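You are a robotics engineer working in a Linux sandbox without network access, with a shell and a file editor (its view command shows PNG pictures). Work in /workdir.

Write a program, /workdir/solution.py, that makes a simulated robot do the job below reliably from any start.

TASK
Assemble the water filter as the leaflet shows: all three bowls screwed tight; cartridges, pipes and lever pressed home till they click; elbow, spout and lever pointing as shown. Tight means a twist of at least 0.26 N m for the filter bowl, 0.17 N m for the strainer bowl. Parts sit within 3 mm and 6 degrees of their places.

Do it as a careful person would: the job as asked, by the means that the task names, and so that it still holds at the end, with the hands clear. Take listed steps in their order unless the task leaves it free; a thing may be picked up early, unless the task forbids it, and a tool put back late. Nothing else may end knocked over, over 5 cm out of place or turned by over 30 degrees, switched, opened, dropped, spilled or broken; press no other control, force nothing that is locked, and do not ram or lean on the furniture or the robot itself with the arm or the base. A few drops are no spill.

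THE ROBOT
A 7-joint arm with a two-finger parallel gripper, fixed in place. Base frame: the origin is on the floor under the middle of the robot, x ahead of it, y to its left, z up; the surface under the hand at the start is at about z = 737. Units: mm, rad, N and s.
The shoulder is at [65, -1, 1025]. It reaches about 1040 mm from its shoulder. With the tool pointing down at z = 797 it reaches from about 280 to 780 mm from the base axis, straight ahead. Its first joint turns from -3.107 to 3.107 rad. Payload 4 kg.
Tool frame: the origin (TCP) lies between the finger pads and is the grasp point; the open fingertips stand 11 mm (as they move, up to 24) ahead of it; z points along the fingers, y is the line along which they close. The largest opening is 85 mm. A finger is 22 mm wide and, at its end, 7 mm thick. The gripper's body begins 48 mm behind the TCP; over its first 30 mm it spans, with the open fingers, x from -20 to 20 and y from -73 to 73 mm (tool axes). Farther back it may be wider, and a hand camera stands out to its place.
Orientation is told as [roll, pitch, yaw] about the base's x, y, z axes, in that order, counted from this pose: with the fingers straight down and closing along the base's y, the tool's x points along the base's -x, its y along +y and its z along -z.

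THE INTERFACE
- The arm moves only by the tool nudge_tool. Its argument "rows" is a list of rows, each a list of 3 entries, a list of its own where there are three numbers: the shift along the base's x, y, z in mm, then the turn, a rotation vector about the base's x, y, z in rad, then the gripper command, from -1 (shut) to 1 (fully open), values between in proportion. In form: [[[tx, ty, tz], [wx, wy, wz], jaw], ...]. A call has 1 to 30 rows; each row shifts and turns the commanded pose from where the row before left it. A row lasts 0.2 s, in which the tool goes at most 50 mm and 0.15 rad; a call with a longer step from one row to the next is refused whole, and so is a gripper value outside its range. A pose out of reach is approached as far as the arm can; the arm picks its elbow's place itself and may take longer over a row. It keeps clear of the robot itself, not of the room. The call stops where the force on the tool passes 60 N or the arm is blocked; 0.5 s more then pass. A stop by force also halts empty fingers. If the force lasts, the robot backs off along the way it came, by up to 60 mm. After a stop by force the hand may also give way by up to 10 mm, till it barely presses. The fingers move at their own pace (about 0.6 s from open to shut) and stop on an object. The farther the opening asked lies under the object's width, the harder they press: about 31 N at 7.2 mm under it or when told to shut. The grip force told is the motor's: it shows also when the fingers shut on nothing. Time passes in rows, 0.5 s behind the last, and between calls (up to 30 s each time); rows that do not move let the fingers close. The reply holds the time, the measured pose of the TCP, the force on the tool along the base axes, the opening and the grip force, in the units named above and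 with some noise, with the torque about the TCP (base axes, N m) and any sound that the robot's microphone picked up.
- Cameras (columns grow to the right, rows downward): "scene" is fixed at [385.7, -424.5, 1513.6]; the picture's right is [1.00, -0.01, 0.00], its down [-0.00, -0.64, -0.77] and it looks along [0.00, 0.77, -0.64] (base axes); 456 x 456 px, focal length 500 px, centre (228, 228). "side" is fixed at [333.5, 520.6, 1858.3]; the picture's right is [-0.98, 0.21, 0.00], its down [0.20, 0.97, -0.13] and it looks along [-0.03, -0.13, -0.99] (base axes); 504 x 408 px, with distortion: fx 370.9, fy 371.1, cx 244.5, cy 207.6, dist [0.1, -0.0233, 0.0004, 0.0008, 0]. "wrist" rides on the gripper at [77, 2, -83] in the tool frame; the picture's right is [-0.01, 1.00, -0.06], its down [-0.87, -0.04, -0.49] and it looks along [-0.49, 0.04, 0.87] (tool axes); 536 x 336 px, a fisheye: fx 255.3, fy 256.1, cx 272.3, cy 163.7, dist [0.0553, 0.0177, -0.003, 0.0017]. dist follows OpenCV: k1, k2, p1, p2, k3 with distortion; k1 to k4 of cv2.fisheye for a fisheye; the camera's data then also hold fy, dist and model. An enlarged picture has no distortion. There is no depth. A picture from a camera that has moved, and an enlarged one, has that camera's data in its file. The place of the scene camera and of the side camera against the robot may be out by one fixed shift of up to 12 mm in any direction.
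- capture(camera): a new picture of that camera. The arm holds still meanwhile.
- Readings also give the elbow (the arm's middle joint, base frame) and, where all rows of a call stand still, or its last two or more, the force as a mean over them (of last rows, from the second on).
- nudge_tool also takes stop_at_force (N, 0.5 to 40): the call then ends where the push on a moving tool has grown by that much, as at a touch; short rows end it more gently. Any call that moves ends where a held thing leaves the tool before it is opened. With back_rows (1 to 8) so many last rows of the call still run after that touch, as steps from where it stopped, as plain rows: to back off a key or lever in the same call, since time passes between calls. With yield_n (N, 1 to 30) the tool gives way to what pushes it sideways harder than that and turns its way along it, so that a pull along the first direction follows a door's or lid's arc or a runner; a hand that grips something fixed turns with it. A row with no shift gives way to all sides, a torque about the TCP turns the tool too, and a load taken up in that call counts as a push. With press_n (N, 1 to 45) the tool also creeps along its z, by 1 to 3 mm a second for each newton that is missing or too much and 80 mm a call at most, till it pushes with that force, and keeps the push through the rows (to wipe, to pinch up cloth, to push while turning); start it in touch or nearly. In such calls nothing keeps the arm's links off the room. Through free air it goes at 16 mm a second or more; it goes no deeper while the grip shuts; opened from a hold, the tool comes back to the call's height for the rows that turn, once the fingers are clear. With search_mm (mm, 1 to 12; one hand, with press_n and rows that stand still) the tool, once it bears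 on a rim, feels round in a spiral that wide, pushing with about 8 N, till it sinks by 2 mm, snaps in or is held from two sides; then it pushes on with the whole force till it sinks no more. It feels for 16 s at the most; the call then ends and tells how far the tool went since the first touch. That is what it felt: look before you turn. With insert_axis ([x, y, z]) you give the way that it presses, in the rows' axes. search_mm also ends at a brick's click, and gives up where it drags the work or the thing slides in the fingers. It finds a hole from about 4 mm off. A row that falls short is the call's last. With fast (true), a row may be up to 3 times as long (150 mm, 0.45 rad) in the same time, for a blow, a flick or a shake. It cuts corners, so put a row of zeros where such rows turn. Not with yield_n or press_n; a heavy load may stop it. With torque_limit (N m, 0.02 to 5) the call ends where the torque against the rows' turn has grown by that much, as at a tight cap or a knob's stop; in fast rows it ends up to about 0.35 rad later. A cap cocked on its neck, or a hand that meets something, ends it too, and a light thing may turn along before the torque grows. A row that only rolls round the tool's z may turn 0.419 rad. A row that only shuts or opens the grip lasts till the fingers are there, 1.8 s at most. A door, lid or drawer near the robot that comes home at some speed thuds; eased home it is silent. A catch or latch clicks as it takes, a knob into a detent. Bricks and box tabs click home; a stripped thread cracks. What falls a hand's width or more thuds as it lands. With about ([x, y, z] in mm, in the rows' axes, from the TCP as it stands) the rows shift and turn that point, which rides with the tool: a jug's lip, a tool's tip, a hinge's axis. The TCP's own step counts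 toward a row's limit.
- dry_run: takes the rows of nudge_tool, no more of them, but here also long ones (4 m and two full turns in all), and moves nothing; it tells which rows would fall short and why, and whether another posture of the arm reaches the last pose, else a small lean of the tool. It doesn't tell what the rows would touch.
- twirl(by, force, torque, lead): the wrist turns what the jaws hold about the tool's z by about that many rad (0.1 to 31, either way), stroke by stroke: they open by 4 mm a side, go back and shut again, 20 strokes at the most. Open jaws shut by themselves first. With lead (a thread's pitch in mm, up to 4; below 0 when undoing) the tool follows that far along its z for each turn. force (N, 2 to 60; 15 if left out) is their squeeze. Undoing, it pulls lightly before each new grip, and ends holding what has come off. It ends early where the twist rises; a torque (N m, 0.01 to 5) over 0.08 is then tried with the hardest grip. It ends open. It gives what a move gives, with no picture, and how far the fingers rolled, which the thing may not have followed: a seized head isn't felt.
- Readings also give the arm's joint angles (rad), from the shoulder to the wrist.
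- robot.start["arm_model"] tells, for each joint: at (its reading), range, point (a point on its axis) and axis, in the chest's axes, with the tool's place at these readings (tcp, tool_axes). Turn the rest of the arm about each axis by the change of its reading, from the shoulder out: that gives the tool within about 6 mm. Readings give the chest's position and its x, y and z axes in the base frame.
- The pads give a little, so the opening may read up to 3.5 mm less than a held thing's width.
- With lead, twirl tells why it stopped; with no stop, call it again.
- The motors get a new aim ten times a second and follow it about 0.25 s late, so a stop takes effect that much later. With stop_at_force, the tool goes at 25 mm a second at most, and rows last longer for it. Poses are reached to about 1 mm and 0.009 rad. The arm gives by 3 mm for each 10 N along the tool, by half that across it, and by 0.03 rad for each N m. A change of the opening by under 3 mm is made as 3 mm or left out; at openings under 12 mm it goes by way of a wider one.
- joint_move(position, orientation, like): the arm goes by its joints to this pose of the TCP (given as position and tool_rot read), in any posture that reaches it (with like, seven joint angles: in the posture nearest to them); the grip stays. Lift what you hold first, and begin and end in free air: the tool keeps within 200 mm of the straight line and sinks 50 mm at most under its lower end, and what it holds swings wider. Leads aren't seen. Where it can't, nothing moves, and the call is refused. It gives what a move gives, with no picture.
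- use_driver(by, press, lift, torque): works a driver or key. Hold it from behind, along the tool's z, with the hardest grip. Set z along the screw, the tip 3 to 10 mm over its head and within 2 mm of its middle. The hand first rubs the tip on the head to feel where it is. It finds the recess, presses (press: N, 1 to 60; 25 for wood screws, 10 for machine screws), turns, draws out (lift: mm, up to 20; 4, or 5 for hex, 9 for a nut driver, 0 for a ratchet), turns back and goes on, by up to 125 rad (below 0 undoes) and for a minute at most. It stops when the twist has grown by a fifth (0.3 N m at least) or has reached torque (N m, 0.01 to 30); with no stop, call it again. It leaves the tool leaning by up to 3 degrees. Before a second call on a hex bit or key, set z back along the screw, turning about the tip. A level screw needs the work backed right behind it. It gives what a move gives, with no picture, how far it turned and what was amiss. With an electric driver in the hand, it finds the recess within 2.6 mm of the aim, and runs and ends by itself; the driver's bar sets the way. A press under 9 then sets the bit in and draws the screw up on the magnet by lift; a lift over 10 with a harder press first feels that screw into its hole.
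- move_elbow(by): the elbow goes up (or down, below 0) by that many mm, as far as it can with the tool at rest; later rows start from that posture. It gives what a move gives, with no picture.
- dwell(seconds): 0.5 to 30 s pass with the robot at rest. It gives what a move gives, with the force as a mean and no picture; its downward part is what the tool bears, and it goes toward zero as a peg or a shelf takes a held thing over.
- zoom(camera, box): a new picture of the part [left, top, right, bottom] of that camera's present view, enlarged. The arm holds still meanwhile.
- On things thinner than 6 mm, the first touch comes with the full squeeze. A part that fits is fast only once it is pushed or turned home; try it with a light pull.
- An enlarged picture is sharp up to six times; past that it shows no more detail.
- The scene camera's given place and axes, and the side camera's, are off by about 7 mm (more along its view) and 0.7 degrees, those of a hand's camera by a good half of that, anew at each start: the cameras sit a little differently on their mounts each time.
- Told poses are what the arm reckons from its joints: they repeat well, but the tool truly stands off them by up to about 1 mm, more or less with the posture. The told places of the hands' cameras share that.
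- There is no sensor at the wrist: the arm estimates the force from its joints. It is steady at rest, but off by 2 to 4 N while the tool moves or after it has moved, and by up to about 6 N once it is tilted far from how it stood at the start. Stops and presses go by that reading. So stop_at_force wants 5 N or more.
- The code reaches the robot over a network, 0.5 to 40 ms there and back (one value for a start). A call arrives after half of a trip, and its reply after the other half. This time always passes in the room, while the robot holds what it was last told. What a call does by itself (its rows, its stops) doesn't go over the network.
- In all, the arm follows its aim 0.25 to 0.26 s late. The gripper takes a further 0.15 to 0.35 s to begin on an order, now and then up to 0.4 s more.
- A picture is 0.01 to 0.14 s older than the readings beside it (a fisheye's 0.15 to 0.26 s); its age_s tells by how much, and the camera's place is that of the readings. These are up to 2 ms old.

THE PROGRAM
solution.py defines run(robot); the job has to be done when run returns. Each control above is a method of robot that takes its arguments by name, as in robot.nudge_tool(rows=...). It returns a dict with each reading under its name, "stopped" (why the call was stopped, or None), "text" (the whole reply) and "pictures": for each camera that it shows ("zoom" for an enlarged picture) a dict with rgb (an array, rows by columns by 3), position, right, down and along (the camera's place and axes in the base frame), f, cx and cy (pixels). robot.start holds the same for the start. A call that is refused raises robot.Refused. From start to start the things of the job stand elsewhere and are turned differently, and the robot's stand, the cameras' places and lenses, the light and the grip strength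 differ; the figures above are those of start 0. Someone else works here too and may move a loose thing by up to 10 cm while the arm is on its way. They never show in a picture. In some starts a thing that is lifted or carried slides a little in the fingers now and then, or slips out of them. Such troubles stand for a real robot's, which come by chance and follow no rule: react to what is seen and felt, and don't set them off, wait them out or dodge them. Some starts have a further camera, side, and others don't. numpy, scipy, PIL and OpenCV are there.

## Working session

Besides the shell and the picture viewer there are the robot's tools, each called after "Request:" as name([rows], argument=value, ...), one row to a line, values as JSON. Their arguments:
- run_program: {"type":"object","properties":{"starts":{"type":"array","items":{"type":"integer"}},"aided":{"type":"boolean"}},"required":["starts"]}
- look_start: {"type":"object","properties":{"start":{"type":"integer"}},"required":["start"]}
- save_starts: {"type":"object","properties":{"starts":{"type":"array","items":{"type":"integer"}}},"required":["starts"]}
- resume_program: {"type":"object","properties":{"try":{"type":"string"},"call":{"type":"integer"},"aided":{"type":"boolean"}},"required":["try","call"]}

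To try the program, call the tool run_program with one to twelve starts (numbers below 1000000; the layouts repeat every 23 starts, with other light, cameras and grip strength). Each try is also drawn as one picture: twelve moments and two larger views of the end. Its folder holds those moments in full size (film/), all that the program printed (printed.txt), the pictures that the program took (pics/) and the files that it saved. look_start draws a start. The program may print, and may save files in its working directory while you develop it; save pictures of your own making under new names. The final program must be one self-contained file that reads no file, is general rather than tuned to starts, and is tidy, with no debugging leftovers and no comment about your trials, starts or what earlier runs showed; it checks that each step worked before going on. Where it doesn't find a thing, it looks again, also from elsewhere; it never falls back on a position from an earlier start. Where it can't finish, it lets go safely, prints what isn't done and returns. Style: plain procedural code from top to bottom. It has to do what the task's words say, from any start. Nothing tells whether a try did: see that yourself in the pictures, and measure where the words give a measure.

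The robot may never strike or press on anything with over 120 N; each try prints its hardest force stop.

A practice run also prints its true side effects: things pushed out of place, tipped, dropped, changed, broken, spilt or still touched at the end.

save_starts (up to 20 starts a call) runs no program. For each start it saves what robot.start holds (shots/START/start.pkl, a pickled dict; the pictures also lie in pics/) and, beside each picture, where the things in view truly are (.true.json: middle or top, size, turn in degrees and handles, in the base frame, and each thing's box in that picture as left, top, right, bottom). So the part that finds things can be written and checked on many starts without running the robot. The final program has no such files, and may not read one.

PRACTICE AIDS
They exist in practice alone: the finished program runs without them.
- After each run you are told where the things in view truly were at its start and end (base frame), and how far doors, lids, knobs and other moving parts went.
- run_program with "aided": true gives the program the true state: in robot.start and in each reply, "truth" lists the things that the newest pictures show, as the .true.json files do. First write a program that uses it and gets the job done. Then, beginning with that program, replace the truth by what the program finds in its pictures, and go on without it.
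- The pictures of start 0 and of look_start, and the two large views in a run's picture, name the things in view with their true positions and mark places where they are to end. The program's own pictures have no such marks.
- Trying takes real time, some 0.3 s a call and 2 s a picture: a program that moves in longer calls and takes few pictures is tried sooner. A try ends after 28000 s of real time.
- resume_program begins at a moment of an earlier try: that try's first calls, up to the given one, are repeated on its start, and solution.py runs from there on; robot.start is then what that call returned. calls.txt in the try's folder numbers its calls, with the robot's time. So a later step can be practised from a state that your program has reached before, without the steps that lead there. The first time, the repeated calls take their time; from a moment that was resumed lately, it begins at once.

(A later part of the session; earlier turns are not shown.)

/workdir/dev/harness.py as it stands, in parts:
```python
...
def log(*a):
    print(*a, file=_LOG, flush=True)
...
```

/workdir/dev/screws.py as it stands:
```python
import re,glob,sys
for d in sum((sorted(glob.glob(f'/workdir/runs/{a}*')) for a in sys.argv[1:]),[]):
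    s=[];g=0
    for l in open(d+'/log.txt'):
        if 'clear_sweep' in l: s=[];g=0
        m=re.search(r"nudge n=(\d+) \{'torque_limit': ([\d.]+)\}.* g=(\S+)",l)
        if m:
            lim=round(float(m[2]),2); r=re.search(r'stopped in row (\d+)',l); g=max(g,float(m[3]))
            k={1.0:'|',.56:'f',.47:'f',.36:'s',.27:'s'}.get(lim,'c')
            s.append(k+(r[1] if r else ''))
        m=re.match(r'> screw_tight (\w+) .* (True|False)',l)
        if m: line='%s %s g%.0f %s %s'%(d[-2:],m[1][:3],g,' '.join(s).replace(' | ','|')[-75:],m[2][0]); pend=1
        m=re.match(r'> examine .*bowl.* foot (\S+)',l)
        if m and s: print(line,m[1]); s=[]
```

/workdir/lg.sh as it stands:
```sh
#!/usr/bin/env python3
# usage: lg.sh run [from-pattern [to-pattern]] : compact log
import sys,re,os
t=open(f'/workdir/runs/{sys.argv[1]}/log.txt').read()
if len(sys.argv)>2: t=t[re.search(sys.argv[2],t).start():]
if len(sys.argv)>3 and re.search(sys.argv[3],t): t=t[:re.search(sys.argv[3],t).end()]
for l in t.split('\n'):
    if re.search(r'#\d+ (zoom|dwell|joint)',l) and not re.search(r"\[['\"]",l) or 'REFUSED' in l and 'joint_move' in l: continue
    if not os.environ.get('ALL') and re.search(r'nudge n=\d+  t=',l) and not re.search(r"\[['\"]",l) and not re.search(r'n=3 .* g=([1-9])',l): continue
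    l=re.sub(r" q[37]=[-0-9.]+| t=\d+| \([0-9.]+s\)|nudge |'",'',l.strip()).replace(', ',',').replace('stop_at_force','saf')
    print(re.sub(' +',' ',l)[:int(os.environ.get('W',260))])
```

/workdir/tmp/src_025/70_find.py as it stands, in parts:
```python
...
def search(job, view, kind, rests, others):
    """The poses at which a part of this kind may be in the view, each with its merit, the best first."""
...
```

View /workdir/tmp/a.png

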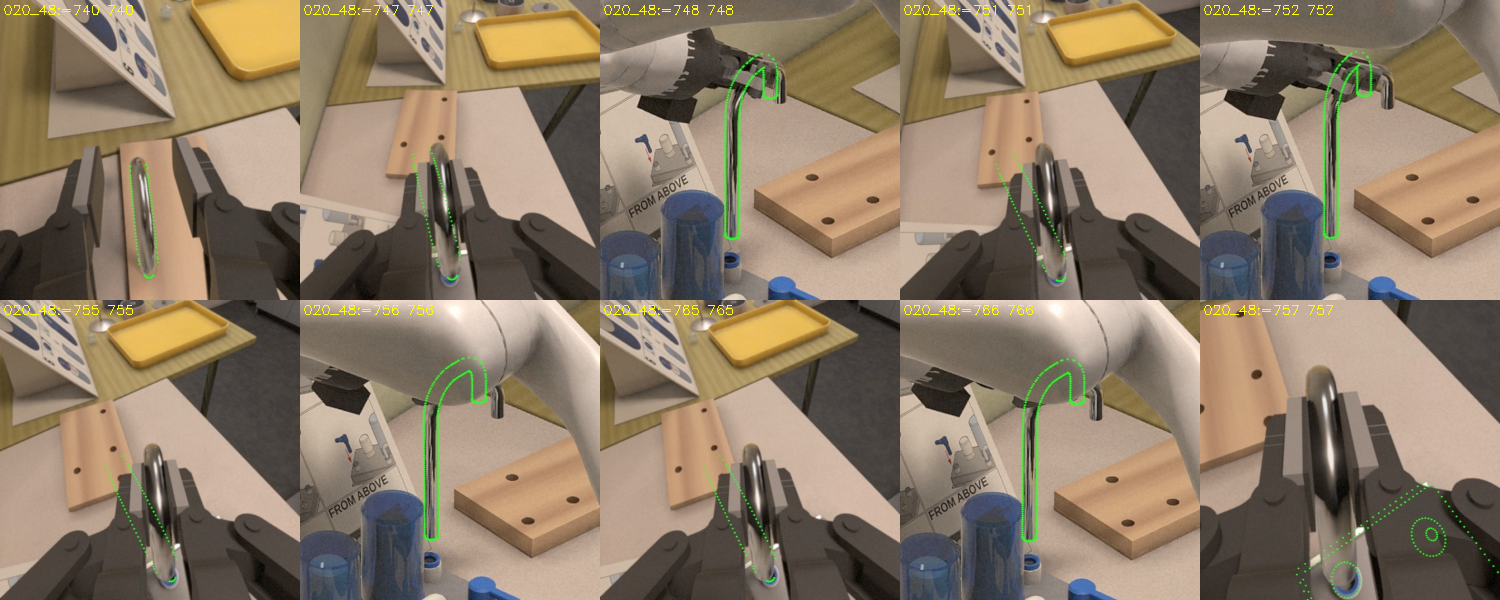

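```bash
cd /workdir && W=170 ./lg.sh 025_start36 'checkpoint 9' 'STEP 9' 2>/dev/null | tail -32; cat > dev/yawfits.py <<'E'
import re,glob,sys
for d in sorted(glob.glob('runs/02[015]_*')):
    step=None; L=open(d+'/log.txt').read().split('\n'); ex={}
    for a,b in zip(L,L[1:]):
        m=re.match(r'== checkpoint (\d+)',a)
        if m: step=int(m[1])
        if 'fit see_in_hand' in a and 'fit see_in_hand' in b and step>=8:
            qa,qb=(float(re.search(r'q=([\d.]+)',x)[1]) for x in (a,b)); r=eval(re.search(r'rot=(.*)',b)[1]); ra=eval(re.search(r'rot=(.*)',a)[1])
            if qb>qa+0.04 and max(map(abs,r))>0.06: print(d[5:],step,re.search(r'v\[.*?\]',a)[0],qa,qb,ra,r)
        m=re.match(r'> examine .* yaw (\S+)',a)
        if m and step>=8: ex[step]=m[1]
    print(d[5:],'final yaws',ex)
E
python dev/yawfits.py
```

```text
fit <genexpr> v[745,748,751] q=0.80 d=[-0. 0. 0.] rot=[0.0,0.0,0.0]
> plan_moves inlet elbow [(1.8,tilt 45 w 44,True)] @751
fit reach_for v[755] q=0.78 d=[ 0.5 0. -0. ] rot=[0.0,-0.0,0.0]
#756 n=5 {saf: 9} p=[342.7,490.9,771.7] F=[-1.1,-0.9,1.3] M=[-0.03,0.04,0.03] w=66.0 g=0.1 
#757 n=3 p=[342.5,490.7,772.3] F=[-0.76,-0.35,1.17] M=[-0.03,-0.04,-0.02] w=44.1 g=65.8 
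#758 n=6 {saf: 12} p=[342.8,491.1,832.9] F=[-1.2,-0.6,-1.4] M=[0.05,-0.28,-0.07] w=44.1 g=65.2 
fit see_in_hand v[761,762] q=0.73 d=[-0.1 0.3 0.2] rot=[0.0,0.0,0.01]
fit see_in_hand v[761,762] q=0.79 d=[-0.4 1. 0.3] rot=[-0.01,-0.01,0.15]
fit track_manifold v[763,764] q=0.72 d=[-0.4 -0.3 0. ] rot=[-0.0,0.0,0.01]
#765 n=2 {saf: 9} p=[477.7,325.7,856.6] F=[-1.3,1.0,0.5] M=[-0.17,-0.19,0.09] w=44.1 g=65.2 
#766 n=1 {saf: 9} p=[477.8,325.5,851.2] F=[-0.7,0.5,1.0] M=[-0.27,-0.16,0.1] w=44.1 g=65.7 
#767 n=18 {saf: 7} p=[477.5,325.7,833.7] F=[-0.7,0.9,0.1] M=[-0.16,-0.28,0.14] w=44.1 g=64.9 
> put_on_seat True foot [-0.1 0.1 37.2] @767
fit track_manifold v[778] q=0.84 d=[-0.2 -0.1 -0. ] rot=[-0.0,-0.0,-0.0]
fit examine v[773,776,777] q=0.76 d=[ 0.2 0.1 -2.4] rot=[0.0,0.01,-0.05]
> examine inlet elbow True off [0.2 0.1] foot 34.6 tilt 0.4 yaw -93.1 @778
fit reach_for v[782] q=0.74 d=[ 0.4 -0. -0. ] rot=[0.0,0.0,-0.0]
#783 n=6 {saf: 9} p=[494.7,314.2,838.9] F=[-1.0,-0.1,1.6] M=[0.04,-0.15,-0.05] w=39.3 g=0.1 
#784 n=3 p=[494.7,314.1,839.0] F=[-1.04,-0.15,1.74] M=[0.02,-0.1,-0.04] w=17.1 g=45.8 
#785 n=14 {torque_limit: 0.6} p=[494.3,314.8,841.3] F=[0.1,-0.5,-0.2] M=[0.05,0.15,-0.03] w=17.1 g=45.2 
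fit see_in_hand v[787,788] q=0.83 d=[-0.2 0.1 0. ] rot=[-0.0,0.0,-0.01]
fit see_in_hand v[787,788] q=0.83 d=[-0.3 0.2 -0. ] rot=[-0.0,0.0,-0.01]
#789 n=3 p=[494.4,314.7,841.3] F=[0.17,-0.57,-0.1] M=[0.0,0.16,-0.06] w=17.1 g=46.0 
#790 n=16 {saf: 40.0} p=[494.1,314.8,838.8] F=[-1.8,-1.4,24.4] M=[-0.03,0.09,0.01] w=17.1 g=46.0 
#791 n=8 {saf: 25.5} p=[493.7,315.1,833.0] F=[-1.2,-1.7,29.1] M=[-0.07,0.05,0.03] w=17.1 g=43.5 
#792 n=8 {saf: 20.799999999999997} p=[494.2,314.5,824.3] F=[0.6,-0.6,30.4] M=[-0.18,0.39,-0.12] w=16.8 g=42.3 [heard: snap]
> press True @793
> point_and_press inlet elbow True @795
fit track_manifold v[803] q=0.81 d=[0.6 0. 0. ] rot=[0.0,-0.0,-0.0]
fit examine v[798,801,802] q=0.75 d=[ 0.6 -0.2 0.7] rot=[0.0,0.0,-0.06]
> examine inlet elbow True off [ 0.3 -0. ] foot 33.4 tilt 0.3 yaw 176.0 @803
STEP 9
020_start46 9 v[615, 616] 0.67 0.78 [0.0, 0.0, 0.01] [0.02, -0.01, 0.17]
020_start46 final yaws {8: '-179.6', 9: '179.9', 10: '-89.7', 11: '0.5'}
020_start47 9 v[606, 607] 0.51 0.56 [-0.0, -0.0, -0.01] [0.0, 0.36, 0.0]
020_start47 9 v[611, 612] 0.54 0.77 [0.0, -0.0, -0.01] [0.0, -0.31, -0.0]
020_start47 9 v[646, 647] 0.69 0.75 [-0.0, 0.0, 0.01] [-0.02, 0.01, 0.14]
020_start47 10 v[731, 732] 0.59 0.74 [-0.0, 0.0, 0.0] [-0.01, 0.01, 0.15]
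020_start47 final yaws {8: '0.5', 9: '178.9', 10: '-90.8', 11: '0.3'}
020_start48 9 v[621, 622] 0.73 0.79 [0.01, -0.0, 0.01] [0.08, 0.1, -0.0]
020_start48 11 v[747, 748] 0.67 0.72 [-0.01, 0.01, 0.01] [-0.0, 0.01, 0.17]
020_start48 11 v[751, 752] 0.65 0.73 [-0.0, 0.0, 0.01] [-0.0, 0.01, 0.25]
020_start48 11 v[787, 788] 0.69 0.75 [0.01, -0.02, 0.0] [0.01, 0.01, -0.15]
020_start48 11 v[791, 792] 0.66 0.78 [0.0, -0.0, -0.0] [0.01, 0.02, 0.17]
020_start48 11 v[810, 811] 0.42 0.55 [-0.0, 0.0, 0.0] [-0.01, 0.02, -0.24]
020_start48 11 v[814, 815] 0.47 0.53 [0.0, -0.0, 0.01] [0.01, 0.01, 0.08]
020_start48 11 v[818, 819] 0.45 0.53 [-0.0, 0.0, -0.0] [0.0, -0.01, 0.16]
020_start48 11 v[824, 825] 0.35 0.48 [-0.0, 0.0, -0.01] [-0.12, 0.26, 0.02]
020_start48 final yaws {8: '0.2', 9: '178.4', 10: '-89.2', 11: '-0.8'}
020_start49 final yaws {8: '0.1', 9: '-179.0', 10: '-91.5', 11: '0.5'}
020_start50 9 v[643, 644] 0.48 0.66 [-0.01, 0.01, 0.01] [-0.25, 0.01, 0.02]
020_start50 9 v[669, 670] 0.51 0.67 [-0.0, 0.0, 0.01] [0.08, 0.03, 0.0]
020_start50 9 v[725, 726] 0.69 0.8 [-0.0, 0.01, 0.02] [-0.03, -0.02, 0.16]
020_start50 final yaws {8: '-180.0', 9: '179.1', 10: '-91.1', 11: '-0.2'}
020_start51 9 v[590, 591] 0.68 0.74 [-0.0, 0.0, 0.01] [-0.01, 0.0, 0.17]
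020_start51 final yaws {8: '0.1', 9: '-179.6', 10: '-90.6', 11: '-1.0'}
020_start52 9 v[625, 626] 0.66 0.72 [0.0, -0.0, 0.0] [-0.02, 0.3, 0.0]
020_start52 9 v[650, 651] 0.59 0.7 [-0.0, 0.0, 0.0] [0.01, -0.31, -0.0]
020_start52 9 v[666, 667] 0.59 0.74 [-0.01, -0.0, -0.0] [0.01, -0.16, 0.0]
020_start52 9 v[680, 681] 0.62 0.7 [-0.0, -0.0, -0.0] [0.0, -0.01, -0.16]
020_start52 9 v[687, 688] 0.5 0.69 [0.0, 0.0, 0.01] [-0.29, 0.0, 0.04]
020_start52 9 v[691, 692] 0.66 0.72 [-0.0, 0.0, -0.0] [0.07, 0.0, -0.01]
020_start52 9 v[728, 729] 0.58 0.68 [-0.0, -0.0, 0.0] [0.01, -0.01, 0.08]
020_start52 9 v[733, 734] 0.49 0.68 [-0.0, 0.0, -0.0] [-0.1, 0.35, -0.0]
020_start52 9 v[737, 738] 0.37 0.55 [-0.01, 0.0, 0.0] [-0.06, -0.0, -0.15]
020_start52 final yaws {8: '0.1', 9: '179.7', 10: '-90.6', 11: '1.1'}
020_start53 final yaws {8: '0.2', 9: '179.7', 10: '-90.2', 11: '-0.1'}
020_start54 9 v[596, 597] 0.44 0.65 [-0.01, 0.0, -0.0] [-0.01, 0.07, 0.0]
020_start54 final yaws {8: '0.2', 9: '-179.8', 10: '-89.8', 11: '-0.9'}
020_start55 9 v[601, 602] 0.7 0.78 [-0.01, 0.02, -0.01] [-0.06, 0.08, -0.0]
020_start55 9 v[739, 740] 0.72 0.77 [0.0, 0.0, 0.03] [-0.01, 0.01, 0.14]
020_start55 final yaws {8: '-0.1', 9: '-179.4', 10: '-90.0', 11: '-0.6'}
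020_start56 9 v[758, 759] 0.7 0.78 [0.01, -0.0, 0.02] [-0.0, -0.01, 0.17]
020_start56 final yaws {8: '-179.9', 9: '-179.9', 10: '-90.0', 11: '-0.5'}
020_start57 9 v[569, 570] 0.58 0.77 [0.0, -0.0, 0.03] [-0.01, -0.01, 0.14]
020_start57 final yaws {8: '0.2', 9: '-179.8', 10: '-88.5', 11: '0.1'}
021_start12 9 v[643, 644] 0.67 0.74 [0.01, -0.01, 0.01] [-0.01, -0.0, 0.1]
021_start12 final yaws {8: '0.2', 9: '179.1', 10: '-91.0', 11: '-1.2'}
021_start13 8 v[563, 564] 0.45 0.87 [-0.01, -0.01, 0.0] [0.05, -0.09, 0.04]
021_start13 9 v[663, 664] 0.76 0.82 [-0.0, 0.0, 0.02] [-0.01, 0.01, 0.09]
021_start13 final yaws {8: '0.3', 9: '179.8', 10: '-91.4', 11: '-0.5'}
021_start14 9 v[753, 754] 0.63 0.8 [0.0, -0.01, 0.04] [0.01, 0.0, 0.15]
021_start14 final yaws {8: '179.9', 9: '179.8', 10: '-90.1', 11: '-0.0'}
021_start15 9 v[616, 617] 0.35 0.81 [0.0, -0.0, 0.01] [-0.01, -0.05, 0.32]
021_start15 10 v[686, 687] 0.52 0.76 [0.0, -0.01, 0.01] [0.01, -0.02, -0.2]
021_start15 final yaws {8: '0.4', 9: '-179.3', 10: '-88.7', 11: '0.3'}
021_start16 final yaws {8: '-0.0', 9: '179.8', 10: '-89.8', 11: '-1.3'}
021_start17 9 v[650, 651] 0.63 0.77 [-0.0, 0.0, 0.0] [-0.02, 0.01, 0.13]
021_start17 10 v[689, 690] 0.53 0.81 [-0.0, -0.01, 0.03] [0.0, -0.02, 0.28]
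021_start17 final yaws {8: '-0.1', 9: '179.6', 10: '-88.9', 11: '-0.2'}
021_start18 9 v[869, 870] 0.65 0.74 [-0.01, -0.0, 0.02] [-0.0, 0.01, 0.1]
021_start18 final yaws {8: '0.2', 9: '179.9', 10: '-90.3', 11: '-0.3'}
021_start19 9 v[597, 598] 0.7 0.78 [-0.0, 0.0, 0.01] [-0.01, 0.01, 0.09]
021_start19 10 v[660, 661] 0.79 0.88 [0.0, -0.01, 0.0] [0.01, -0.02, 0.1]
021_start19 final yaws {8: '-0.2', 9: '-179.0', 10: '-90.0', 11: '-1.0'}
021_start21 9 v[640, 641] 0.7 0.79 [0.01, 0.01, 0.02] [-0.02, 0.02, 0.14]
021_start21 10 v[727, 728] 0.68 0.83 [0.0, -0.0, 0.08] [0.01, 0.0, 0.1]
021_start21 final yaws {8: '0.1', 9: '179.1', 10: '-90.0', 11: '-0.9'}
021_start22 9 v[589, 590] 0.66 0.77 [-0.0, -0.0, 0.02] [0.02, -0.01, 0.15]
021_start22 final yaws {8: '0.3', 9: '179.9', 10: '-90.7', 11: '-1.1'}
021_start69 final yaws {8: '180.0', 9: '-179.8', 10: '-89.5', 11: '0.9'}
025_start31 9 v[579, 580] 0.67 0.76 [0.0, 0.0, 0.0] [-0.08, -0.0, 0.01]
025_start31 final yaws {8: '0.1', 9: '179.5', 10: '-90.1', 11: '-0.7'}
025_start32 9 v[605, 606] 0.62 0.7 [-0.0, 0.0, -0.0] [-0.22, 0.23, 0.02]
025_start32 9 v[640, 641] 0.73 0.8 [-0.0, -0.0, 0.03] [-0.01, -0.01, 0.08]
025_start32 final yaws {8: '-0.4', 9: '-179.6', 10: '-90.4', 11: '0.4'}
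025_start33 9 v[646, 647] 0.68 0.76 [0.01, -0.02, 0.01] [0.01, -0.15, 0.01]
025_start33 final yaws {8: '0.2', 9: '179.5', 10: '-90.2', 11: '-0.6'}
025_start34 9 v[598, 599] 0.41 0.68 [-0.01, 0.01, 0.02] [0.0, 0.01, 0.14]
025_start34 final yaws {8: '0.0', 9: '-179.9', 10: '-89.8', 11: '-0.4'}
025_start35 9 v[588, 589] 0.7 0.76 [0.0, -0.0, 0.01] [0.01, 0.01, 0.17]
025_start35 final yaws {8: '-0.3', 9: '179.8', 10: '-90.3', 11: '-0.6'}
025_start36 9 v[761, 762] 0.73 0.79 [0.0, 0.0, 0.01] [-0.01, -0.01, 0.15]
025_start36 final yaws {8: '-0.0', 9: '176.0', 10: '-90.4', 11: '-1.0'}
025_start37 9 v[581, 582] 0.61 0.77 [0.0, -0.0, 0.03] [0.01, 0.01, 0.15]
025_start37 final yaws {8: '180.0', 9: '-179.6', 10: '-89.5', 11: '1.8'}
025_start38 9 v[592, 593] 0.58 0.74 [-0.01, 0.0, 0.04] [-0.01, -0.01, 0.09]
025_start38 11 v[715, 716] 0.66 0.71 [-0.0, 0.0, 0.0] [0.01, -0.01, 0.08]
025_start38 final yaws {8: '0.5', 9: '-180.0', 10: '-90.1', 11: '-0.3'}
025_start39 final yaws {8: '0.3', 9: '-179.3', 10: '-89.6', 11: '-1.5'}
025_start40 9 v[593, 594] 0.71 0.77 [0.0, -0.0, 0.0] [0.01, 0.0, 0.16]
025_start40 9 v[597, 598] 0.74 0.8 [-0.0, 0.0, -0.0] [0.08, 0.14, -0.01]
025_start40 final yaws {8: '0.3', 9: '179.6', 10: '-90.2', 11: '0.2'}
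025_start41 9 v[634, 635] 0.69 0.78 [-0.0, -0.0, 0.02] [-0.0, 0.0, 0.08]
025_start41 final yaws {8: '0.3', 9: '-178.6', 10: '-90.5', 11: '-0.7'}
025_start43 9 v[618, 619] 0.5 0.74 [-0.0, 0.0, 0.01] [-0.0, -0.13, 0.01]
025_start43 9 v[622, 623] 0.71 0.79 [-0.0, 0.0, 0.01] [-0.0, 0.1, 0.01]
025_start43 final yaws {8: '-0.0', 9: '-179.2', 10: '-90.5', 11: '-1.1'}
```

```bash
cd /workdir && cat src/60_kit.py
```

```text
# ---------------------------------------------------------------- the shapes of the kit
#
# A part's frame has its origin under the part's foot and z up, as it sits on the manifold.
# A piece of a part has solids, sharp edges (point, tangent) and round flanks (point on the axis, axis, radius).

def spaced(start, end, step=2.0):
    count = int(np.linalg.norm(np.subtract(end, start)) / step) + 1
    return np.linspace(start, end, 2 * count + 1)[1::2]


def rim(middle, radius, axis=Z):
    around = ring_points(1, 0, int(radius * 2) + 10) @ frame(axis, Y).T
    return Record(solids=[], edges=np.hstack([middle + radius * around, np.cross(axis, around)]), flanks=[])


def rod(start, end, radius):
    axis = unit(np.subtract(end, start))
    return Record(solids=[cylinder(start, end, radius)], edges=[],
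                  flanks=[[*point, *axis, radius] for point in spaced(start, end)])


def tube(line, radius):
    return [rod(start, end, radius) for start, end in zip(line, line[1:])]


def bend(middle, radius, first, last, count):
    return [np.add(middle, [-radius * np.cos(a), 0, radius * np.sin(a)]) for a in np.linspace(first, last, count)]


def block(low, high, step=2.0):
    corners = np.where(lattice(*[(0, 2)] * 3), high, low)
    edges = [[*point, *unit(b - a)] for a in corners for b in corners if (a != b).sum() == 1 and (b >= a).all()
             for point in spaced(a, b, step)]
    return Record(solids=[box(np.eye(4), low, high)], edges=edges, flanks=[])


def shape(scale, pieces, colour, spots, rests, usual=(0,), **more):
    """A kind of part at the kit's scale. Its colour shows at the spots; a rest is a turn and its middle's height."""
    solids = [Record(round=s.round, into=pose(s.into[:3, 3] * scale, s.into[:3, :3]), half=s.half * scale)
              for piece in pieces for s in piece.solids]
    edges = np.array([e for piece in pieces for e in piece.edges]).reshape(-1, 6) * np.repeat([scale, 1], 3)
    flanks = np.array([f for piece in pieces for f in piece.flanks]).reshape(-1, 7) * np.repeat([scale, 1, scale], [3, 3, 1])
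    spots = np.array(spots, float) * scale
    middle = spots.mean(0)
    balls = np.vstack([np.pad(edges[::3, :3], ((0, 0), (0, 1))), flanks[flanks[:, 6] < 7 * scale][::3][:, [0, 1, 2, 6]]])
    return Record(solids=solids, edges=edges, flanks=flanks, colour=colour, spots=spots, middle=middle, balls=balls,
                  usual=usual, size=np.linalg.norm(balls[:, :3] - middle, axis=1).max(),
                  rests=[pose(Z * height * scale, turn(vector)) @ pose(-middle) for vector, height in rests], **more)


def kit_shapes(scale):
    quarter = np.pi / 2

    def can(pieces, colour, radius, height, usual=(0,)):
        rests = [(Y * quarter, radius), (Y * 0, height / 2), (Y * np.pi, height / 2)]
        return shape(scale, pieces, colour, spaced(Z * 4, Z * (height - 4), 6), rests, usual,
                     round=True, radius=radius * scale, height=height * scale)

    wall = [box(where, (23.1, -5.4, 0), (27.7, 5.4, 4)) for where in spins(np.eye(4), 16)]
    ring = [rim(Z * height, radius) for height in (0, 4) for radius in (22.9, 28.1)]
    ring.append(Record(solids=wall, edges=[], flanks=rod(Z * 0, Z * 4, 28.1).flanks))
    cartridge = [rim(Z * 0.5, 16), rod(Z * 0.5, Z * 20, 16), rim(Z * 19.8, 16), rod(Z * 20, Z * 88, 15.6),
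                 rim(Z * 87.7, 16), rod(Z * 88, Z * 93.8, 16), rim(Z * 93.8, 16)]
    bowl = [rim(Z * 0, 27.3), rod(Z * 0, Z * 16, 27.4), rim(Z * 16, 27.2), rod(Z * 16, Z * 105, 26.7),
            rim(Z * 105.2, 26.6)]
    strainer = [rim(Z * 0, 18.6), rod(Z * 0, Z * 16.3, 18.8), rim(Z * 16.3, 18.5), rod(Z * 16.3, Z * 53.3, 18.3),
                rim(Z * 53.4, 18.2)]
    gauze = [rim(Z * 0, 9.8), rod(Z * 0, Z * 43, 9.8), rim(Z * 43.8, 8.8)]
    link = tube([(-28, 0, 0), *bend((-14, 0, 42), 14, 0, quarter, 6), *bend((14, 0, 42), 14, quarter, np.pi, 6),
                 (28, 0, 0)], 5.9) + 2 * [rim(X * -28, 5.8), rim(X * 28, 5.8)]
    spout = tube([(0, 0, 0), *bend((30, 0, 120), 30, 0, quarter, 9), *bend((42, 0, 128), 22, quarter, np.pi, 7),
                  (64, 0, 108)], 5.9) + 3 * [rim(Z * 0, 5.8), rim((64, 0, 108), 5.8)]
    elbow = [rim(Z * 0, 4.6), rod(Z * 2, Z * 34, 5.8), rim(Z * 35, 8.7), rod(Z * 35.5, Z * 53, 9), rim(Z * 55.9, 6.1),
             rod((9, 0, 46), (17, 0, 46), 7.2), rim((16.8, 0, 46), 7, X), rod((17, 0, 46), (36, 0, 46), 5.3),
             rim((37, 0, 46), 4.2, X)]
    lever = [rim(Z * 0, 11.9), rod(Z * 0, Z * 19, 11.9), rim(Z * 18.8, 11.9), rim(Z * 21, 10),
             block((11.2, -3.9, 13.5), (39.7, 3.9, 19))]
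    rack = [block((-95, -55, 0), (95, 55, 22), 4.0), rim((70, -30, 22), 6.3)]
    brink = tube([(150.4 * x, 58.4 * y, DECK - 2.5) for x, y in ((1, 1), (-1, 1), (-1, -1), (1, -1), (1, 1))], 2.5)
    plate = block((-159.4, -65.9, 0), (159.4, 65.9, 4.8), 6.0)
    manifold = [Record(solids=plate.solids + [box(np.eye(4), (-152.6, -60.6, 0), (152.6, 60.6, DECK - 0.3))],
                       edges=[edge for edge in plate.edges if edge[2] > 4],
                       flanks=[flank for side in brink for flank in side.flanks[::2]])]
    posts = [(place, 9.4, 9.4) for place in COLLETS] + [(place, 22.2, 17.2) for place in NECKS]
    for place, outer, inner in posts + [(STRAINER_NECK, 14.2, 10.5), (VALVE, 11.9, 11.9), (VALVE + 12.6 * Z, 3.75, 3.75)]:
        manifold += [rod((*place[:2], DECK), place, outer)] + [rim(place, radius) for radius in {outer, inner}]
    manifold += [rim(place, 5) for place in NECKS]
    return {
        "manifold": shape(scale, manifold, "blue", COLLETS, [], round=False),
        "seal ring": shape(scale, ring, "red", ring_points(25.4, 2, 16),
                           [(Y * 0, 14 / scale + 2), (Y * 0, 2), (Y * 1.25, 27)], round=True),
        "white cartridge": can(cartridge, "pale", 16, 95),
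        "black cartridge": can(cartridge, "dark", 16, 95),
        "filter bowl": can(bowl, "blue", 27.4, 108),
        "strainer gauze": can(gauze, "grey", 9.8, 43.8, (1,)),
        "strainer bowl": can(strainer, "pale", 18.8, 56),
        "link pipe": shape(scale, link, "pale", spaced((-20, 0, 55), (20, 0, 55), 5),
                           [(Y * 0, 59), (X * quarter, 6), (X * -quarter, 6)], round=False),
        "inlet elbow": shape(scale, elbow, "blue", [*spaced(Z * 2, Z * 54, 5), *spaced((8, 0, 46), (35, 0, 46), 5)],
                             [(X * 1.49, 8.2), (X * -1.49, 8.2), (Y * 2.96, 20)], (0, 1), round=False),
        "tap lever": shape(scale, lever, "blue", [*ring_points(8, 16, 6), *spaced((12, 0, 16), (38, 0, 16), 5)],
                           [(Y * 0, 16), (X * quarter, 11.9), (X * -quarter, 11.9), (X * np.pi, 5)], round=False),
        "curved spout": shape(scale, spout, "grey", [*spaced(Z * 25, Z * 115, 10), *bend((32, 0, 119), 32, 0, np.pi, 9)],
                              [(Y * 0.025, 105.3), (X * quarter, 6), (X * -quarter, 6)], round=False),
        "pipe rack": shape(scale, rack, "wood", lattice((-80, 81, 32), (-45, 46, 30), (22, 23)), [(Y * 0, 22)],
                           round=False),
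    }
```

```bash
cd /workdir && cat > dev/presses.py <<'E'
import re,glob,sys
want=int(sys.argv[2])
for d in sorted(glob.glob('runs/'+sys.argv[1]+'_*')):
    step=None; L=open(d+'/log.txt').read().split('\n'); out=[]
    for i,a in enumerate(L):
        m=re.match(r'== checkpoint (\d+)',a)
        if m: step=int(m[1])
        if step!=want: continue
        if a.startswith('> press '):
            j=i-2; seq=[]
            while 'stop_at_force' in L[j]: j-=1
            z=[eval(re.search(r' p=(\[.*?\])',l)[1])[2] for l in L[j:i-1]]; f=[eval(re.search(r' F=(\[.*?\])',l)[1])[2] for l in L[j+1:i-1]]
            out.append('press%s[g%s %s]'%(a.split()[2][0],re.search(r' g=(\d+)',L[j])[1],' '.join('%.0f@%.0fN'%(z[0]-zz,ff) for zz,ff in zip(z[1:],f))))
        m=re.match(r'> examine .* foot (\S+) .* yaw (\S+)',a)
        if m: out.append('E%s/%s'%(m[1],m[2]))
        if a.startswith('> push_from'): out.append('above')
    print(d[5:],' '.join(out))
E
python dev/presses.py '02[015]' 9;  python dev/presses.py '02[15]' 10
```

```text
020_start46 E34.7/-129.0 pressT[g66 4@28N] E33.2/179.9
020_start47 E34.9/179.6 pressT[g46 4@28N] E33.5/178.9
020_start48 E34.1/-88.1 pressT[g27 4@21N 9@29N] E33.2/178.4
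020_start49 E34.5/-69.7 pressT[g52 4@22N] E33.2/-179.0
020_start50 E34.5/-70.6 pressT[g43 5@29N] E32.7/179.1
020_start51 E34.1/-89.0 pressT[g34 4@30N] E33.1/-179.6
020_start52 E35.0/-72.5 pressT[g28 4@25N] E33.6/179.7
020_start53 E34.5/-67.3 pressT[g57 3@30N] E33.5/179.7
020_start54 E34.7/-119.6 pressT[g68 4@29N] E33.3/-179.8
020_start55 E35.4/-179.1 pressT[g30 3@29N] E34.1/-179.4
020_start56 E35.1/-104.1 pressT[g50 3@33N] E32.8/-179.9
020_start57 E34.8/-107.0 pressT[g43 2@28N 5@39N] E33.5/-179.8
021_start12 E34.3/-88.0 pressT[g42 3@28N 4@42N] E33.8/179.1
021_start13 E34.0/-179.6 pressT[g28 5@22N] E32.8/179.8
021_start14 E34.3/-105.7 pressT[g77 4@26N] E33.0/179.8
021_start15 E35.0/47.5 pressT[g47 3@27N 4@43N] E33.1/-179.3
021_start16 E35.2/-174.6 pressT[g43 3@22N] E33.1/179.8
021_start17 E35.2/-37.1 pressT[g43 3@29N] E33.8/179.6
021_start18 E35.1/-53.5 pressT[g60 3@36N] E32.8/179.9
021_start19 E34.8/-179.0 pressT[g56 3@26N 4@39N] E33.7/-179.0
021_start21 E35.0/178.3 pressT[g43 4@32N] E34.0/179.1
021_start22 E34.0/45.1 pressT[g28 4@28N] E32.9/179.9
021_start69 E34.1/-128.0 pressT[g44 3@28N 4@43N] E33.3/-179.8
025_start31 E34.6/-177.3 pressT[g38 4@26N] E33.1/179.5
025_start32 E34.6/-90.3 pressT[g30 3@32N 4@-1N] E33.9/-179.6
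025_start33 E34.1/-173.6 pressT[g45 4@28N 13@29N] E32.8/179.5
025_start34 E34.4/-105.0 pressT[g44 4@26N] E33.0/-179.9
025_start35 E33.9/-75.3 pressT[g80 4@25N] E33.2/179.8
025_start36 E34.6/-93.1 pressT[g46 2@24N 8@29N 17@30N] E33.4/176.0
025_start37 E35.4/-104.4 pressT[g62 3@30N] E33.5/-179.6
025_start38 E34.4/-27.4 pressT[g32 4@30N] E34.1/-180.0
025_start39 E34.0/-172.5 pressT[g27 3@20N 10@22N] E32.5/-179.3
025_start40 E35.4/-79.7 pressT[g59 3@32N] E33.8/179.6
025_start41 E34.6/31.0 pressT[g25 3@31N] E33.3/-178.6
025_start43 E34.9/-176.2 pressT[g22 3@25N 8@30N] E33.5/-179.2
021_start12 pressT[g53 0@26N 1@40N] E39.8/-91.0
021_start13 pressF[g33 4@20N 10@24N 11@37N 11@4N] E40.9/-91.3 pressT[g33 4@23N 5@33N] above E39.4/-91.4
021_start14 pressT[g84 3@30N 4@43N] E39.2/-90.1
021_start15 E40.7/-105.3 pressT[g62 4@21N] E39.1/-88.7
021_start16 pressT[g61 3@28N 4@42N] E39.3/-89.8
021_start17 E40.9/-61.4 pressT[g52 4@32N] E39.3/-88.9
021_start18 pressF[g67 0@27N 0@44N 0@1N] E39.7/-90.3
021_start19 pressT[g67 3@24N 4@42N] E39.4/-90.0
021_start21 E41.1/-88.6 pressT[g43 1@29N] E39.5/-90.0
021_start22 pressT[g40 2@26N] E39.1/-90.7
021_start69 pressT[g51 4@24N] E39.0/-89.5
025_start31 pressT[g47 4@25N 7@32N] E39.3/-90.1
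025_start32 pressT[g32 3@22N] E39.8/-90.4
025_start33 pressT[g63 3@27N 6@37N] E39.4/-90.2
025_start34 E40.7/-177.9 E41.1/-90.0 pressT[g43 5@25N 6@36N] above E39.4/-89.8
025_start35 pressT[g92 2@25N] E39.2/-90.3
025_start36 pressT[g65 2@23N 4@37N] E39.6/-90.4
025_start37 pressT[g64 3@30N 7@39N] E38.9/-89.5
025_start38 pressT[g39 3@24N 4@36N] E39.3/-90.1
025_start39 pressT[g38 6@22N] E38.7/-89.6
025_start40 pressT[g87 3@26N] E39.3/-90.2
025_start41 pressT[g29 3@28N 4@42N] E39.3/-90.5
025_start43 pressF[g31 3@26N 7@32N 11@42N 11@4N] E40.7/-90.6 pressT[g23 3@26N 4@39N] above E39.3/-90.5
```

```bash
cd /workdir && cat > dev/drop_m.py <<'E'
import re,glob,sys,numpy as np
A={}
for d in sorted(glob.glob('runs/025_*')):
    L=[l for l in open(d+'/log.txt').read().split('\n') if 'nudge' in l or l.startswith('== check')]
    for a,b in zip(L,L[1:]):
        m=re.search(r"torque_limit': ([\d.]+)",a)
        if not m or ' M=' not in b: continue
        lim=round(float(m[1]),2); M=[eval(re.search(r' M=(\[.*?\])',x)[1])[2] for x in (a,b)]
        if 'n=3 ' in b and 'torque' not in b: A.setdefault((lim,'stopped' in a),[]).append(round(M[0]-M[1],2))
        if lim in(0.51,0.42) and 'stopped' not in a: A.setdefault(('unstopped proof M',lim),[]).append((d[-2:],M[0]))
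for k,v in A.items():
    if k[0]!=1.0: print(k,v)
E
python dev/drop_m.py; python dev/screws.py 025 | cut -c1-260
```

```text
(0.56, False) [-0.02, -0.01, -0.04, 0.0, 0.04, 0.05, 0.07, -0.03, 0.03, -0.16, -0.09, 0.02, 0.15, 0.01, 0.0, -0.01, 0.05, -0.03, 0.03, 0.05, -0.04, -0.05, -0.13, 0.05, -0.04, 0.04, -0.03, -0.06, 0.01, 0.01, -0.08, 0.06, 0.0, 0.02, 0.14, 0.02, 0.03, 0.02, 0.04, -0.04, 0.01, -0.02, 0.01, 0.02, -0.08, -0.07, -0.01, 0.02, 0.03, 0.0, -0.01, 0.08, 0.05]
(0.36, False) [0.04, 0.02, 0.07, 0.05, 0.02, 0.03, 0.02, 0.0, 0.05, -0.01, 0.04, 0.13, 0.04, 0.05, 0.07, 0.01, 0.05]
(0.51, True) [0.05, 0.03, 0.07, 0.06, 0.04, 0.04, 0.06, 0.07, 0.06, 0.06, 0.05, 0.05, 0.05, 0.07, 0.03, 0.06, 0.09, 0.06, 0.06, 0.05, 0.05, 0.07, -0.01, 0.03]
(0.47, False) [0.01, -0.07, -0.2, -0.1, 0.06, 0.09, 0.0, -0.01, -0.05, 0.04, 0.13, 0.01, -0.01, 0.01, -0.02, 0.05, -0.01, 0.1, -0.04, 0.11, 0.06, 0.0, 0.08, 0.01, -0.27, 0.09, 0.02, -0.02, 0.0, -0.1, -0.02, -0.31, -0.02, 0.01, 0.11, 0.04, 0.03, -0.02, 0.04, 0.0, 0.0, -0.16, 0.06, 0.09, -0.02, -0.05, 0.08, 0.0, 0.04, -0.02, -0.05, -0.07, -0.01, -0.03, -0.11, 0.0, 0.03, 0.01, 0.01, -0.01, 0.1, 0.06, 0.01]
(0.27, False) [0.0, 0.04, 0.05, -0.02, 0.01, 0.11, 0.02, 0.02, 0.06, 0.3, 0.03, 0.18, 0.02, 0.26, -0.02, 0.03, 0.03, 0.04, 0.03, 0.04, 0.0]
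(0.42, True) [0.04, 0.05, 0.04, 0.06, 0.04, 0.05, 0.15, 0.07, -0.07, 0.06, 0.07, 0.02]
(0.6, False) [0.0, 0.01, 0.01, -0.01, -0.03, 0.01, 0.08, 0.07, 0.0, 0.01, 0.03, 0.04, 0.02, -0.04, 0.02, 0.02, 0.04, 0.01, 0.01, 0.03, 0.0, -0.01]
('unstopped proof M', 0.51) [('32', 0.55), ('33', 0.25), ('33', 0.21), ('36', 0.55), ('38', 0.29), ('39', 0.35)]
('unstopped proof M', 0.42) [('32', 0.31), ('36', -0.06), ('36', 0.26), ('37', -0.37), ('37', -0.38), ('38', 0.32), ('43', 0.01)]
31 fil g46 f f|| f s s|| s27 c4 c4 c4 T 37.9
31 fil g46 f f|| f s s|| s24 c19 c4 c4 T 37.8
31 str g46 f|f|f|f|f|f|f s s|s s12 c17 c4 c4 T 32.1
32 fil g39 f f|| f s s|| s s13 c4 c4 c4 T 38.4
32 fil g39 f f|| f f s s|| s s8 c s3 c7 c5 c4 T 38.4
32 str g39 f|f|f|f|f|f s|s s|s22 c s3 c4 c4 c4 T 33.0
33 fil g62 f f|| f f|| f s s s18 c s3 c4 c4 c5 T 37.9
33 fil g62 f f|| f f|| f s s s14 c s3 c4 c4 c4 T 38.3
33 str g62 f|f|f|f|f|f s s|s s21 c5 c3 c4 T 33.0
34 fil g52 f f|| f s s|| s21 c22 c4 c4 T 38.1
34 fil g52 f f|| f f s|| s25 c4 c4 c4 T 38.3
34 str g53 f|f|f|f|f s s|s s|s8 c5 c4 c4 T 32.7
35 fil g88 f f|| f s s|| s27 c5 c4 c4 T 38.1
35 fil g88 f f|| f s s s|| s25 c9 c4 c4 T 38.1
35 str g87 f|f|f|f|s s|s s20 c20 c4 c3 T 32.3
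36 fil g62 f f|| f f|| f s s s7 c12 c4 c s5 c5 c4 c4 T 37.9
36 fil g62 f f|| f f|| f s s s23 c20 c4 c4 T 38.2
36 str g62 f|f|f|f|f s s5 c s|s s|s10 c s5 c8 c4 c4 T 33.3
37 fil g74 f f|| f s s|| s s12 c4 c4 c4 T 37.4
37 fil g74 f f|| f s s s|| s s11 c4 c4 c5 T 37.6
37 str g75 f|f|f|f|f|f s|s3 c s7 c s s|s s|s5 c4 c4 c4 T 32.9
38 fil g39 f f|| f s s|| s7 c s4 c7 c5 c3 T 38.2
38 fil g39 f f|| f s s|| s12 c4 c4 c4 T 38.0
38 str g39 f|f|f|f|f|f s|s s17 c s|s3 c6 c4 c4 T 33.0
39 fil g38 f f|| f f|| f s s s24 c5 c4 c4 T 37.8
39 fil g38 f f|| f f|| s s s20 c s7 c7 c4 c4 T 37.7
39 str g38 f|f|f|f s|s s|s s9 c4 c3 c4 T 32.5
40 fil g83 f f|| f s s s|| s s15 c4 c4 c4 T 38.0
40 fil g83 f f|| f s s|| s s16 c6 c4 c4 T 37.8
40 str g83 f|f|f|f|f s s|s s|s s22 c19 c3 c4 T 33.1
41 fil g36 f f|| f f s|| s s s19 c13 c4 c5 T 38.0
41 fil g36 f f|| f f|| s s s22 c4 c5 c4 T 37.9
41 str g36 f|f|f|f|f|s s|s s13 c5 c4 c4 T 33.0
43 fil g31 f f|| f s s s|| s16 c9 c4 c4 T 37.9
43 fil g32 f f|| f s s|| s13 c7 c5 c4 T 38.3
43 str g31 f|f|f|f s|s10 c s s|s23 c20 c4 c4 T 33.0
```

```bash
cd /workdir && for s in 32 33 38 39 43; do grep -B1 -A1 -E "torque_limit': 0.(51|42)" runs/025_start$s/log.txt | grep -B1 -A1 -E "torque_limit': 0.(51|42).*q7=[-0-9.]+  \(" | sed -E "s/nudge |'torque_limit': |t=[0-9]+ |q3=\S+ //g" | cut -c1-150; echo; done; grep -h "^STEP [457] " runs/025_*/log.txt | awk '{printf "%s:%s/%s ", $2, $(NF-3), $(NF-1)}'
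```

```text
   #373 n=27 {0.36} p=[549.1, 170.9, 884.4] F=[0.8, -2.0, -0.5] M=[0.13, -0.03, -0.17] w=53.2 g=39.2 q7=1.48 ['stopped in row 8: the torque grew by th
   #374 n=25 {0.51} p=[549.1, 170.9, 884.3] F=[-2.5, -3.0, 7.2] M=[-0.1, -0.11, 0.55] w=53.2 g=38.4 q7=1.32  (33.0s)
   #375 n=24 {0.36} p=[549.1, 171.3, 884.3] F=[0.1, 1.2, 1.0] M=[-0.34, -0.2, -0.25] w=53.2 g=37.6 q7=1.29 ['stopped in row 3: the torque grew by the 
--
   #507 n=22 {0.27} p=[427.8, 268.5, 829.4] F=[-0.5, -1.1, -1.2] M=[0.03, -0.19, -0.15] w=36.4 g=38.3 q7=-1.10 ['stopped in row 22: the torque grew by
   #508 n=25 {0.42000000000000004} p=[427.8, 268.5, 829.3] F=[-1.8, -2.7, 6.1] M=[-0.15, -0.13, 0.31] w=36.4 g=38.3 q7=-1.24  (16.6s)
   #509 n=18 {0.27} p=[427.8, 268.4, 829.3] F=[-0.2, -1.9, 0.0] M=[0.19, -0.11, -0.17] w=36.4 g=38.6 q7=-1.27 ['stopped in row 3: the torque grew by t

   #310 n=24 {0.36} p=[413.0, 288.7, 877.6] F=[-0.4, 2.3, 1.0] M=[-0.03, -0.01, 0.05] w=52.8 g=61.1 q7=0.03 ['stopped in row 18: the torque grew by th
   #311 n=26 {0.51} p=[413.0, 288.6, 877.5] F=[-0.3, 1.6, 6.4] M=[-0.33, 0.04, 0.25] w=52.8 g=60.9 q7=-0.13  (24.6s)
   #312 n=25 {0.36} p=[412.9, 288.6, 877.5] F=[-0.7, 1.8, 0.7] M=[-0.23, -0.07, -0.05] w=52.8 g=60.9 q7=-0.14 ['stopped in row 3: the torque grew by t
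--
   #416 n=23 {0.36} p=[471.5, 233.9, 877.1] F=[-0.8, 3.0, 0.3] M=[-0.41, -0.04, -0.02] w=52.8 g=61.2 q7=0.07 ['stopped in row 14: the torque grew by t
   #417 n=26 {0.51} p=[471.5, 233.8, 877.0] F=[0.3, 1.5, 6.7] M=[-0.3, -0.2, 0.21] w=52.8 g=61.0 q7=-0.09  (34.2s)
   #418 n=26 {0.36} p=[471.2, 233.7, 877.0] F=[-0.3, 1.8, 1.4] M=[-0.18, -0.1, -0.13] w=52.8 g=61.0 q7=-0.12 ['stopped in row 3: the torque grew by th

   #282 n=27 {0.36} p=[532.4, 280.7, 883.5] F=[-1.1, 1.4, 0.8] M=[-0.28, -0.06, -0.01] w=55.9 g=39.1 q7=2.41 ['stopped in row 7: the torque grew by th
   #283 n=26 {0.51} p=[532.5, 280.8, 883.5] F=[-2.0, -1.2, 5.7] M=[-0.21, -0.1, 0.29] w=55.9 g=38.9 q7=2.26  (29.9s)
   #284 n=25 {0.36} p=[533.0, 280.6, 883.5] F=[-0.6, -0.5, 0.3] M=[-0.02, -0.11, -0.09] w=55.6 g=38.0 q7=2.20 ['stopped in row 4: the torque grew by t
--
   #489 n=23 {0.27} p=[474.4, 334.3, 825.2] F=[-0.8, -2.0, 0.6] M=[-0.2, -0.22, 0.12] w=38.1 g=38.7 q7=-1.75 ['stopped in row 17: the torque grew by t
   #490 n=25 {0.42000000000000004} p=[474.5, 334.3, 825.1] F=[-1.5, -2.3, 3.0] M=[-0.15, -0.05, 0.32] w=38.1 g=38.7 q7=-1.91  (27.7s)
   #491 n=3 {0.27} p=[474.5, 334.3, 825.1] F=[-0.5, -1.4, 1.9] M=[-0.34, 0.09, 0.38] w=38.1 g=37.9 q7=-1.98  (5.1s)

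   #390 n=27 {0.36} p=[392.9, 273.1, 893.9] F=[-1.3, 1.8, 0.9] M=[-0.14, -0.27, 0.01] w=55.3 g=37.4 q7=0.12 ['stopped in row 20: the torque grew by th
   #391 n=26 {0.51} p=[392.9, 273.0, 893.8] F=[-0.2, 0.7, 3.4] M=[0.04, -0.29, 0.35] w=55.3 g=37.9 q7=-0.04  (24.4s)
   #392 n=28 {0.36} p=[393.8, 272.9, 893.6] F=[-0.3, 1.5, 0.2] M=[-0.12, -0.25, -0.1] w=54.2 g=35.0 q7=-0.18 ['stopped in row 7: the torque grew by th

   #530 n=23 {0.27} p=[424.1, 445.7, 826.9] F=[-2.0, 0.1, 1.0] M=[-0.12, -0.39, -0.15] w=37.6 g=31.2 q7=-1.08 ['stopped in row 10: the torque grew by 
   #531 n=26 {0.42000000000000004} p=[424.1, 445.6, 826.8] F=[-3.2, -3.1, 7.5] M=[0.01, -0.23, 0.01] w=37.6 g=30.9 q7=-1.25  (19.6s)
   #532 n=17 {0.27} p=[424.1, 445.5, 826.3] F=[-2.9, -1.4, 7.6] M=[-0.24, -0.2, 0.04] w=37.6 g=31.3 q7=-1.80  (15.3s)

4:0.1/-0.0 5:0.1/0.1 7:0.2/-0.0 4:0.3/-0.1 5:0.2/-0.0 7:0.8/0.1 4:0.9/0.0 5:0.9/-0.0 7:0.8/0.0 4:0.4/0.1 5:0.3/0.0 7:0.2/0.0 4:0.8/0.2 5:0.2/0.0 7:0.6/-0.2 4:4.8/-14.0 5:4.4/-0.8 7:1.0/0.0 4:0.5/0.0 5:1.0/-0.2 7:0.5/0.4 4:0.3/-0.1 5:0.8/0.0 7:0.3/0.0 4:0.2/0.0 5:0.1/-0.1 7:0.8/-0.1 4:0.8/-0.2 5:1.9/-0.7 7:1.1/-0.2 4:0.5/0.0 5:0.6/-0.5 7:1.2/-0.1 4:0.1/-0.1 5:0.2/-0.1 7:0.3/0.2 
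```

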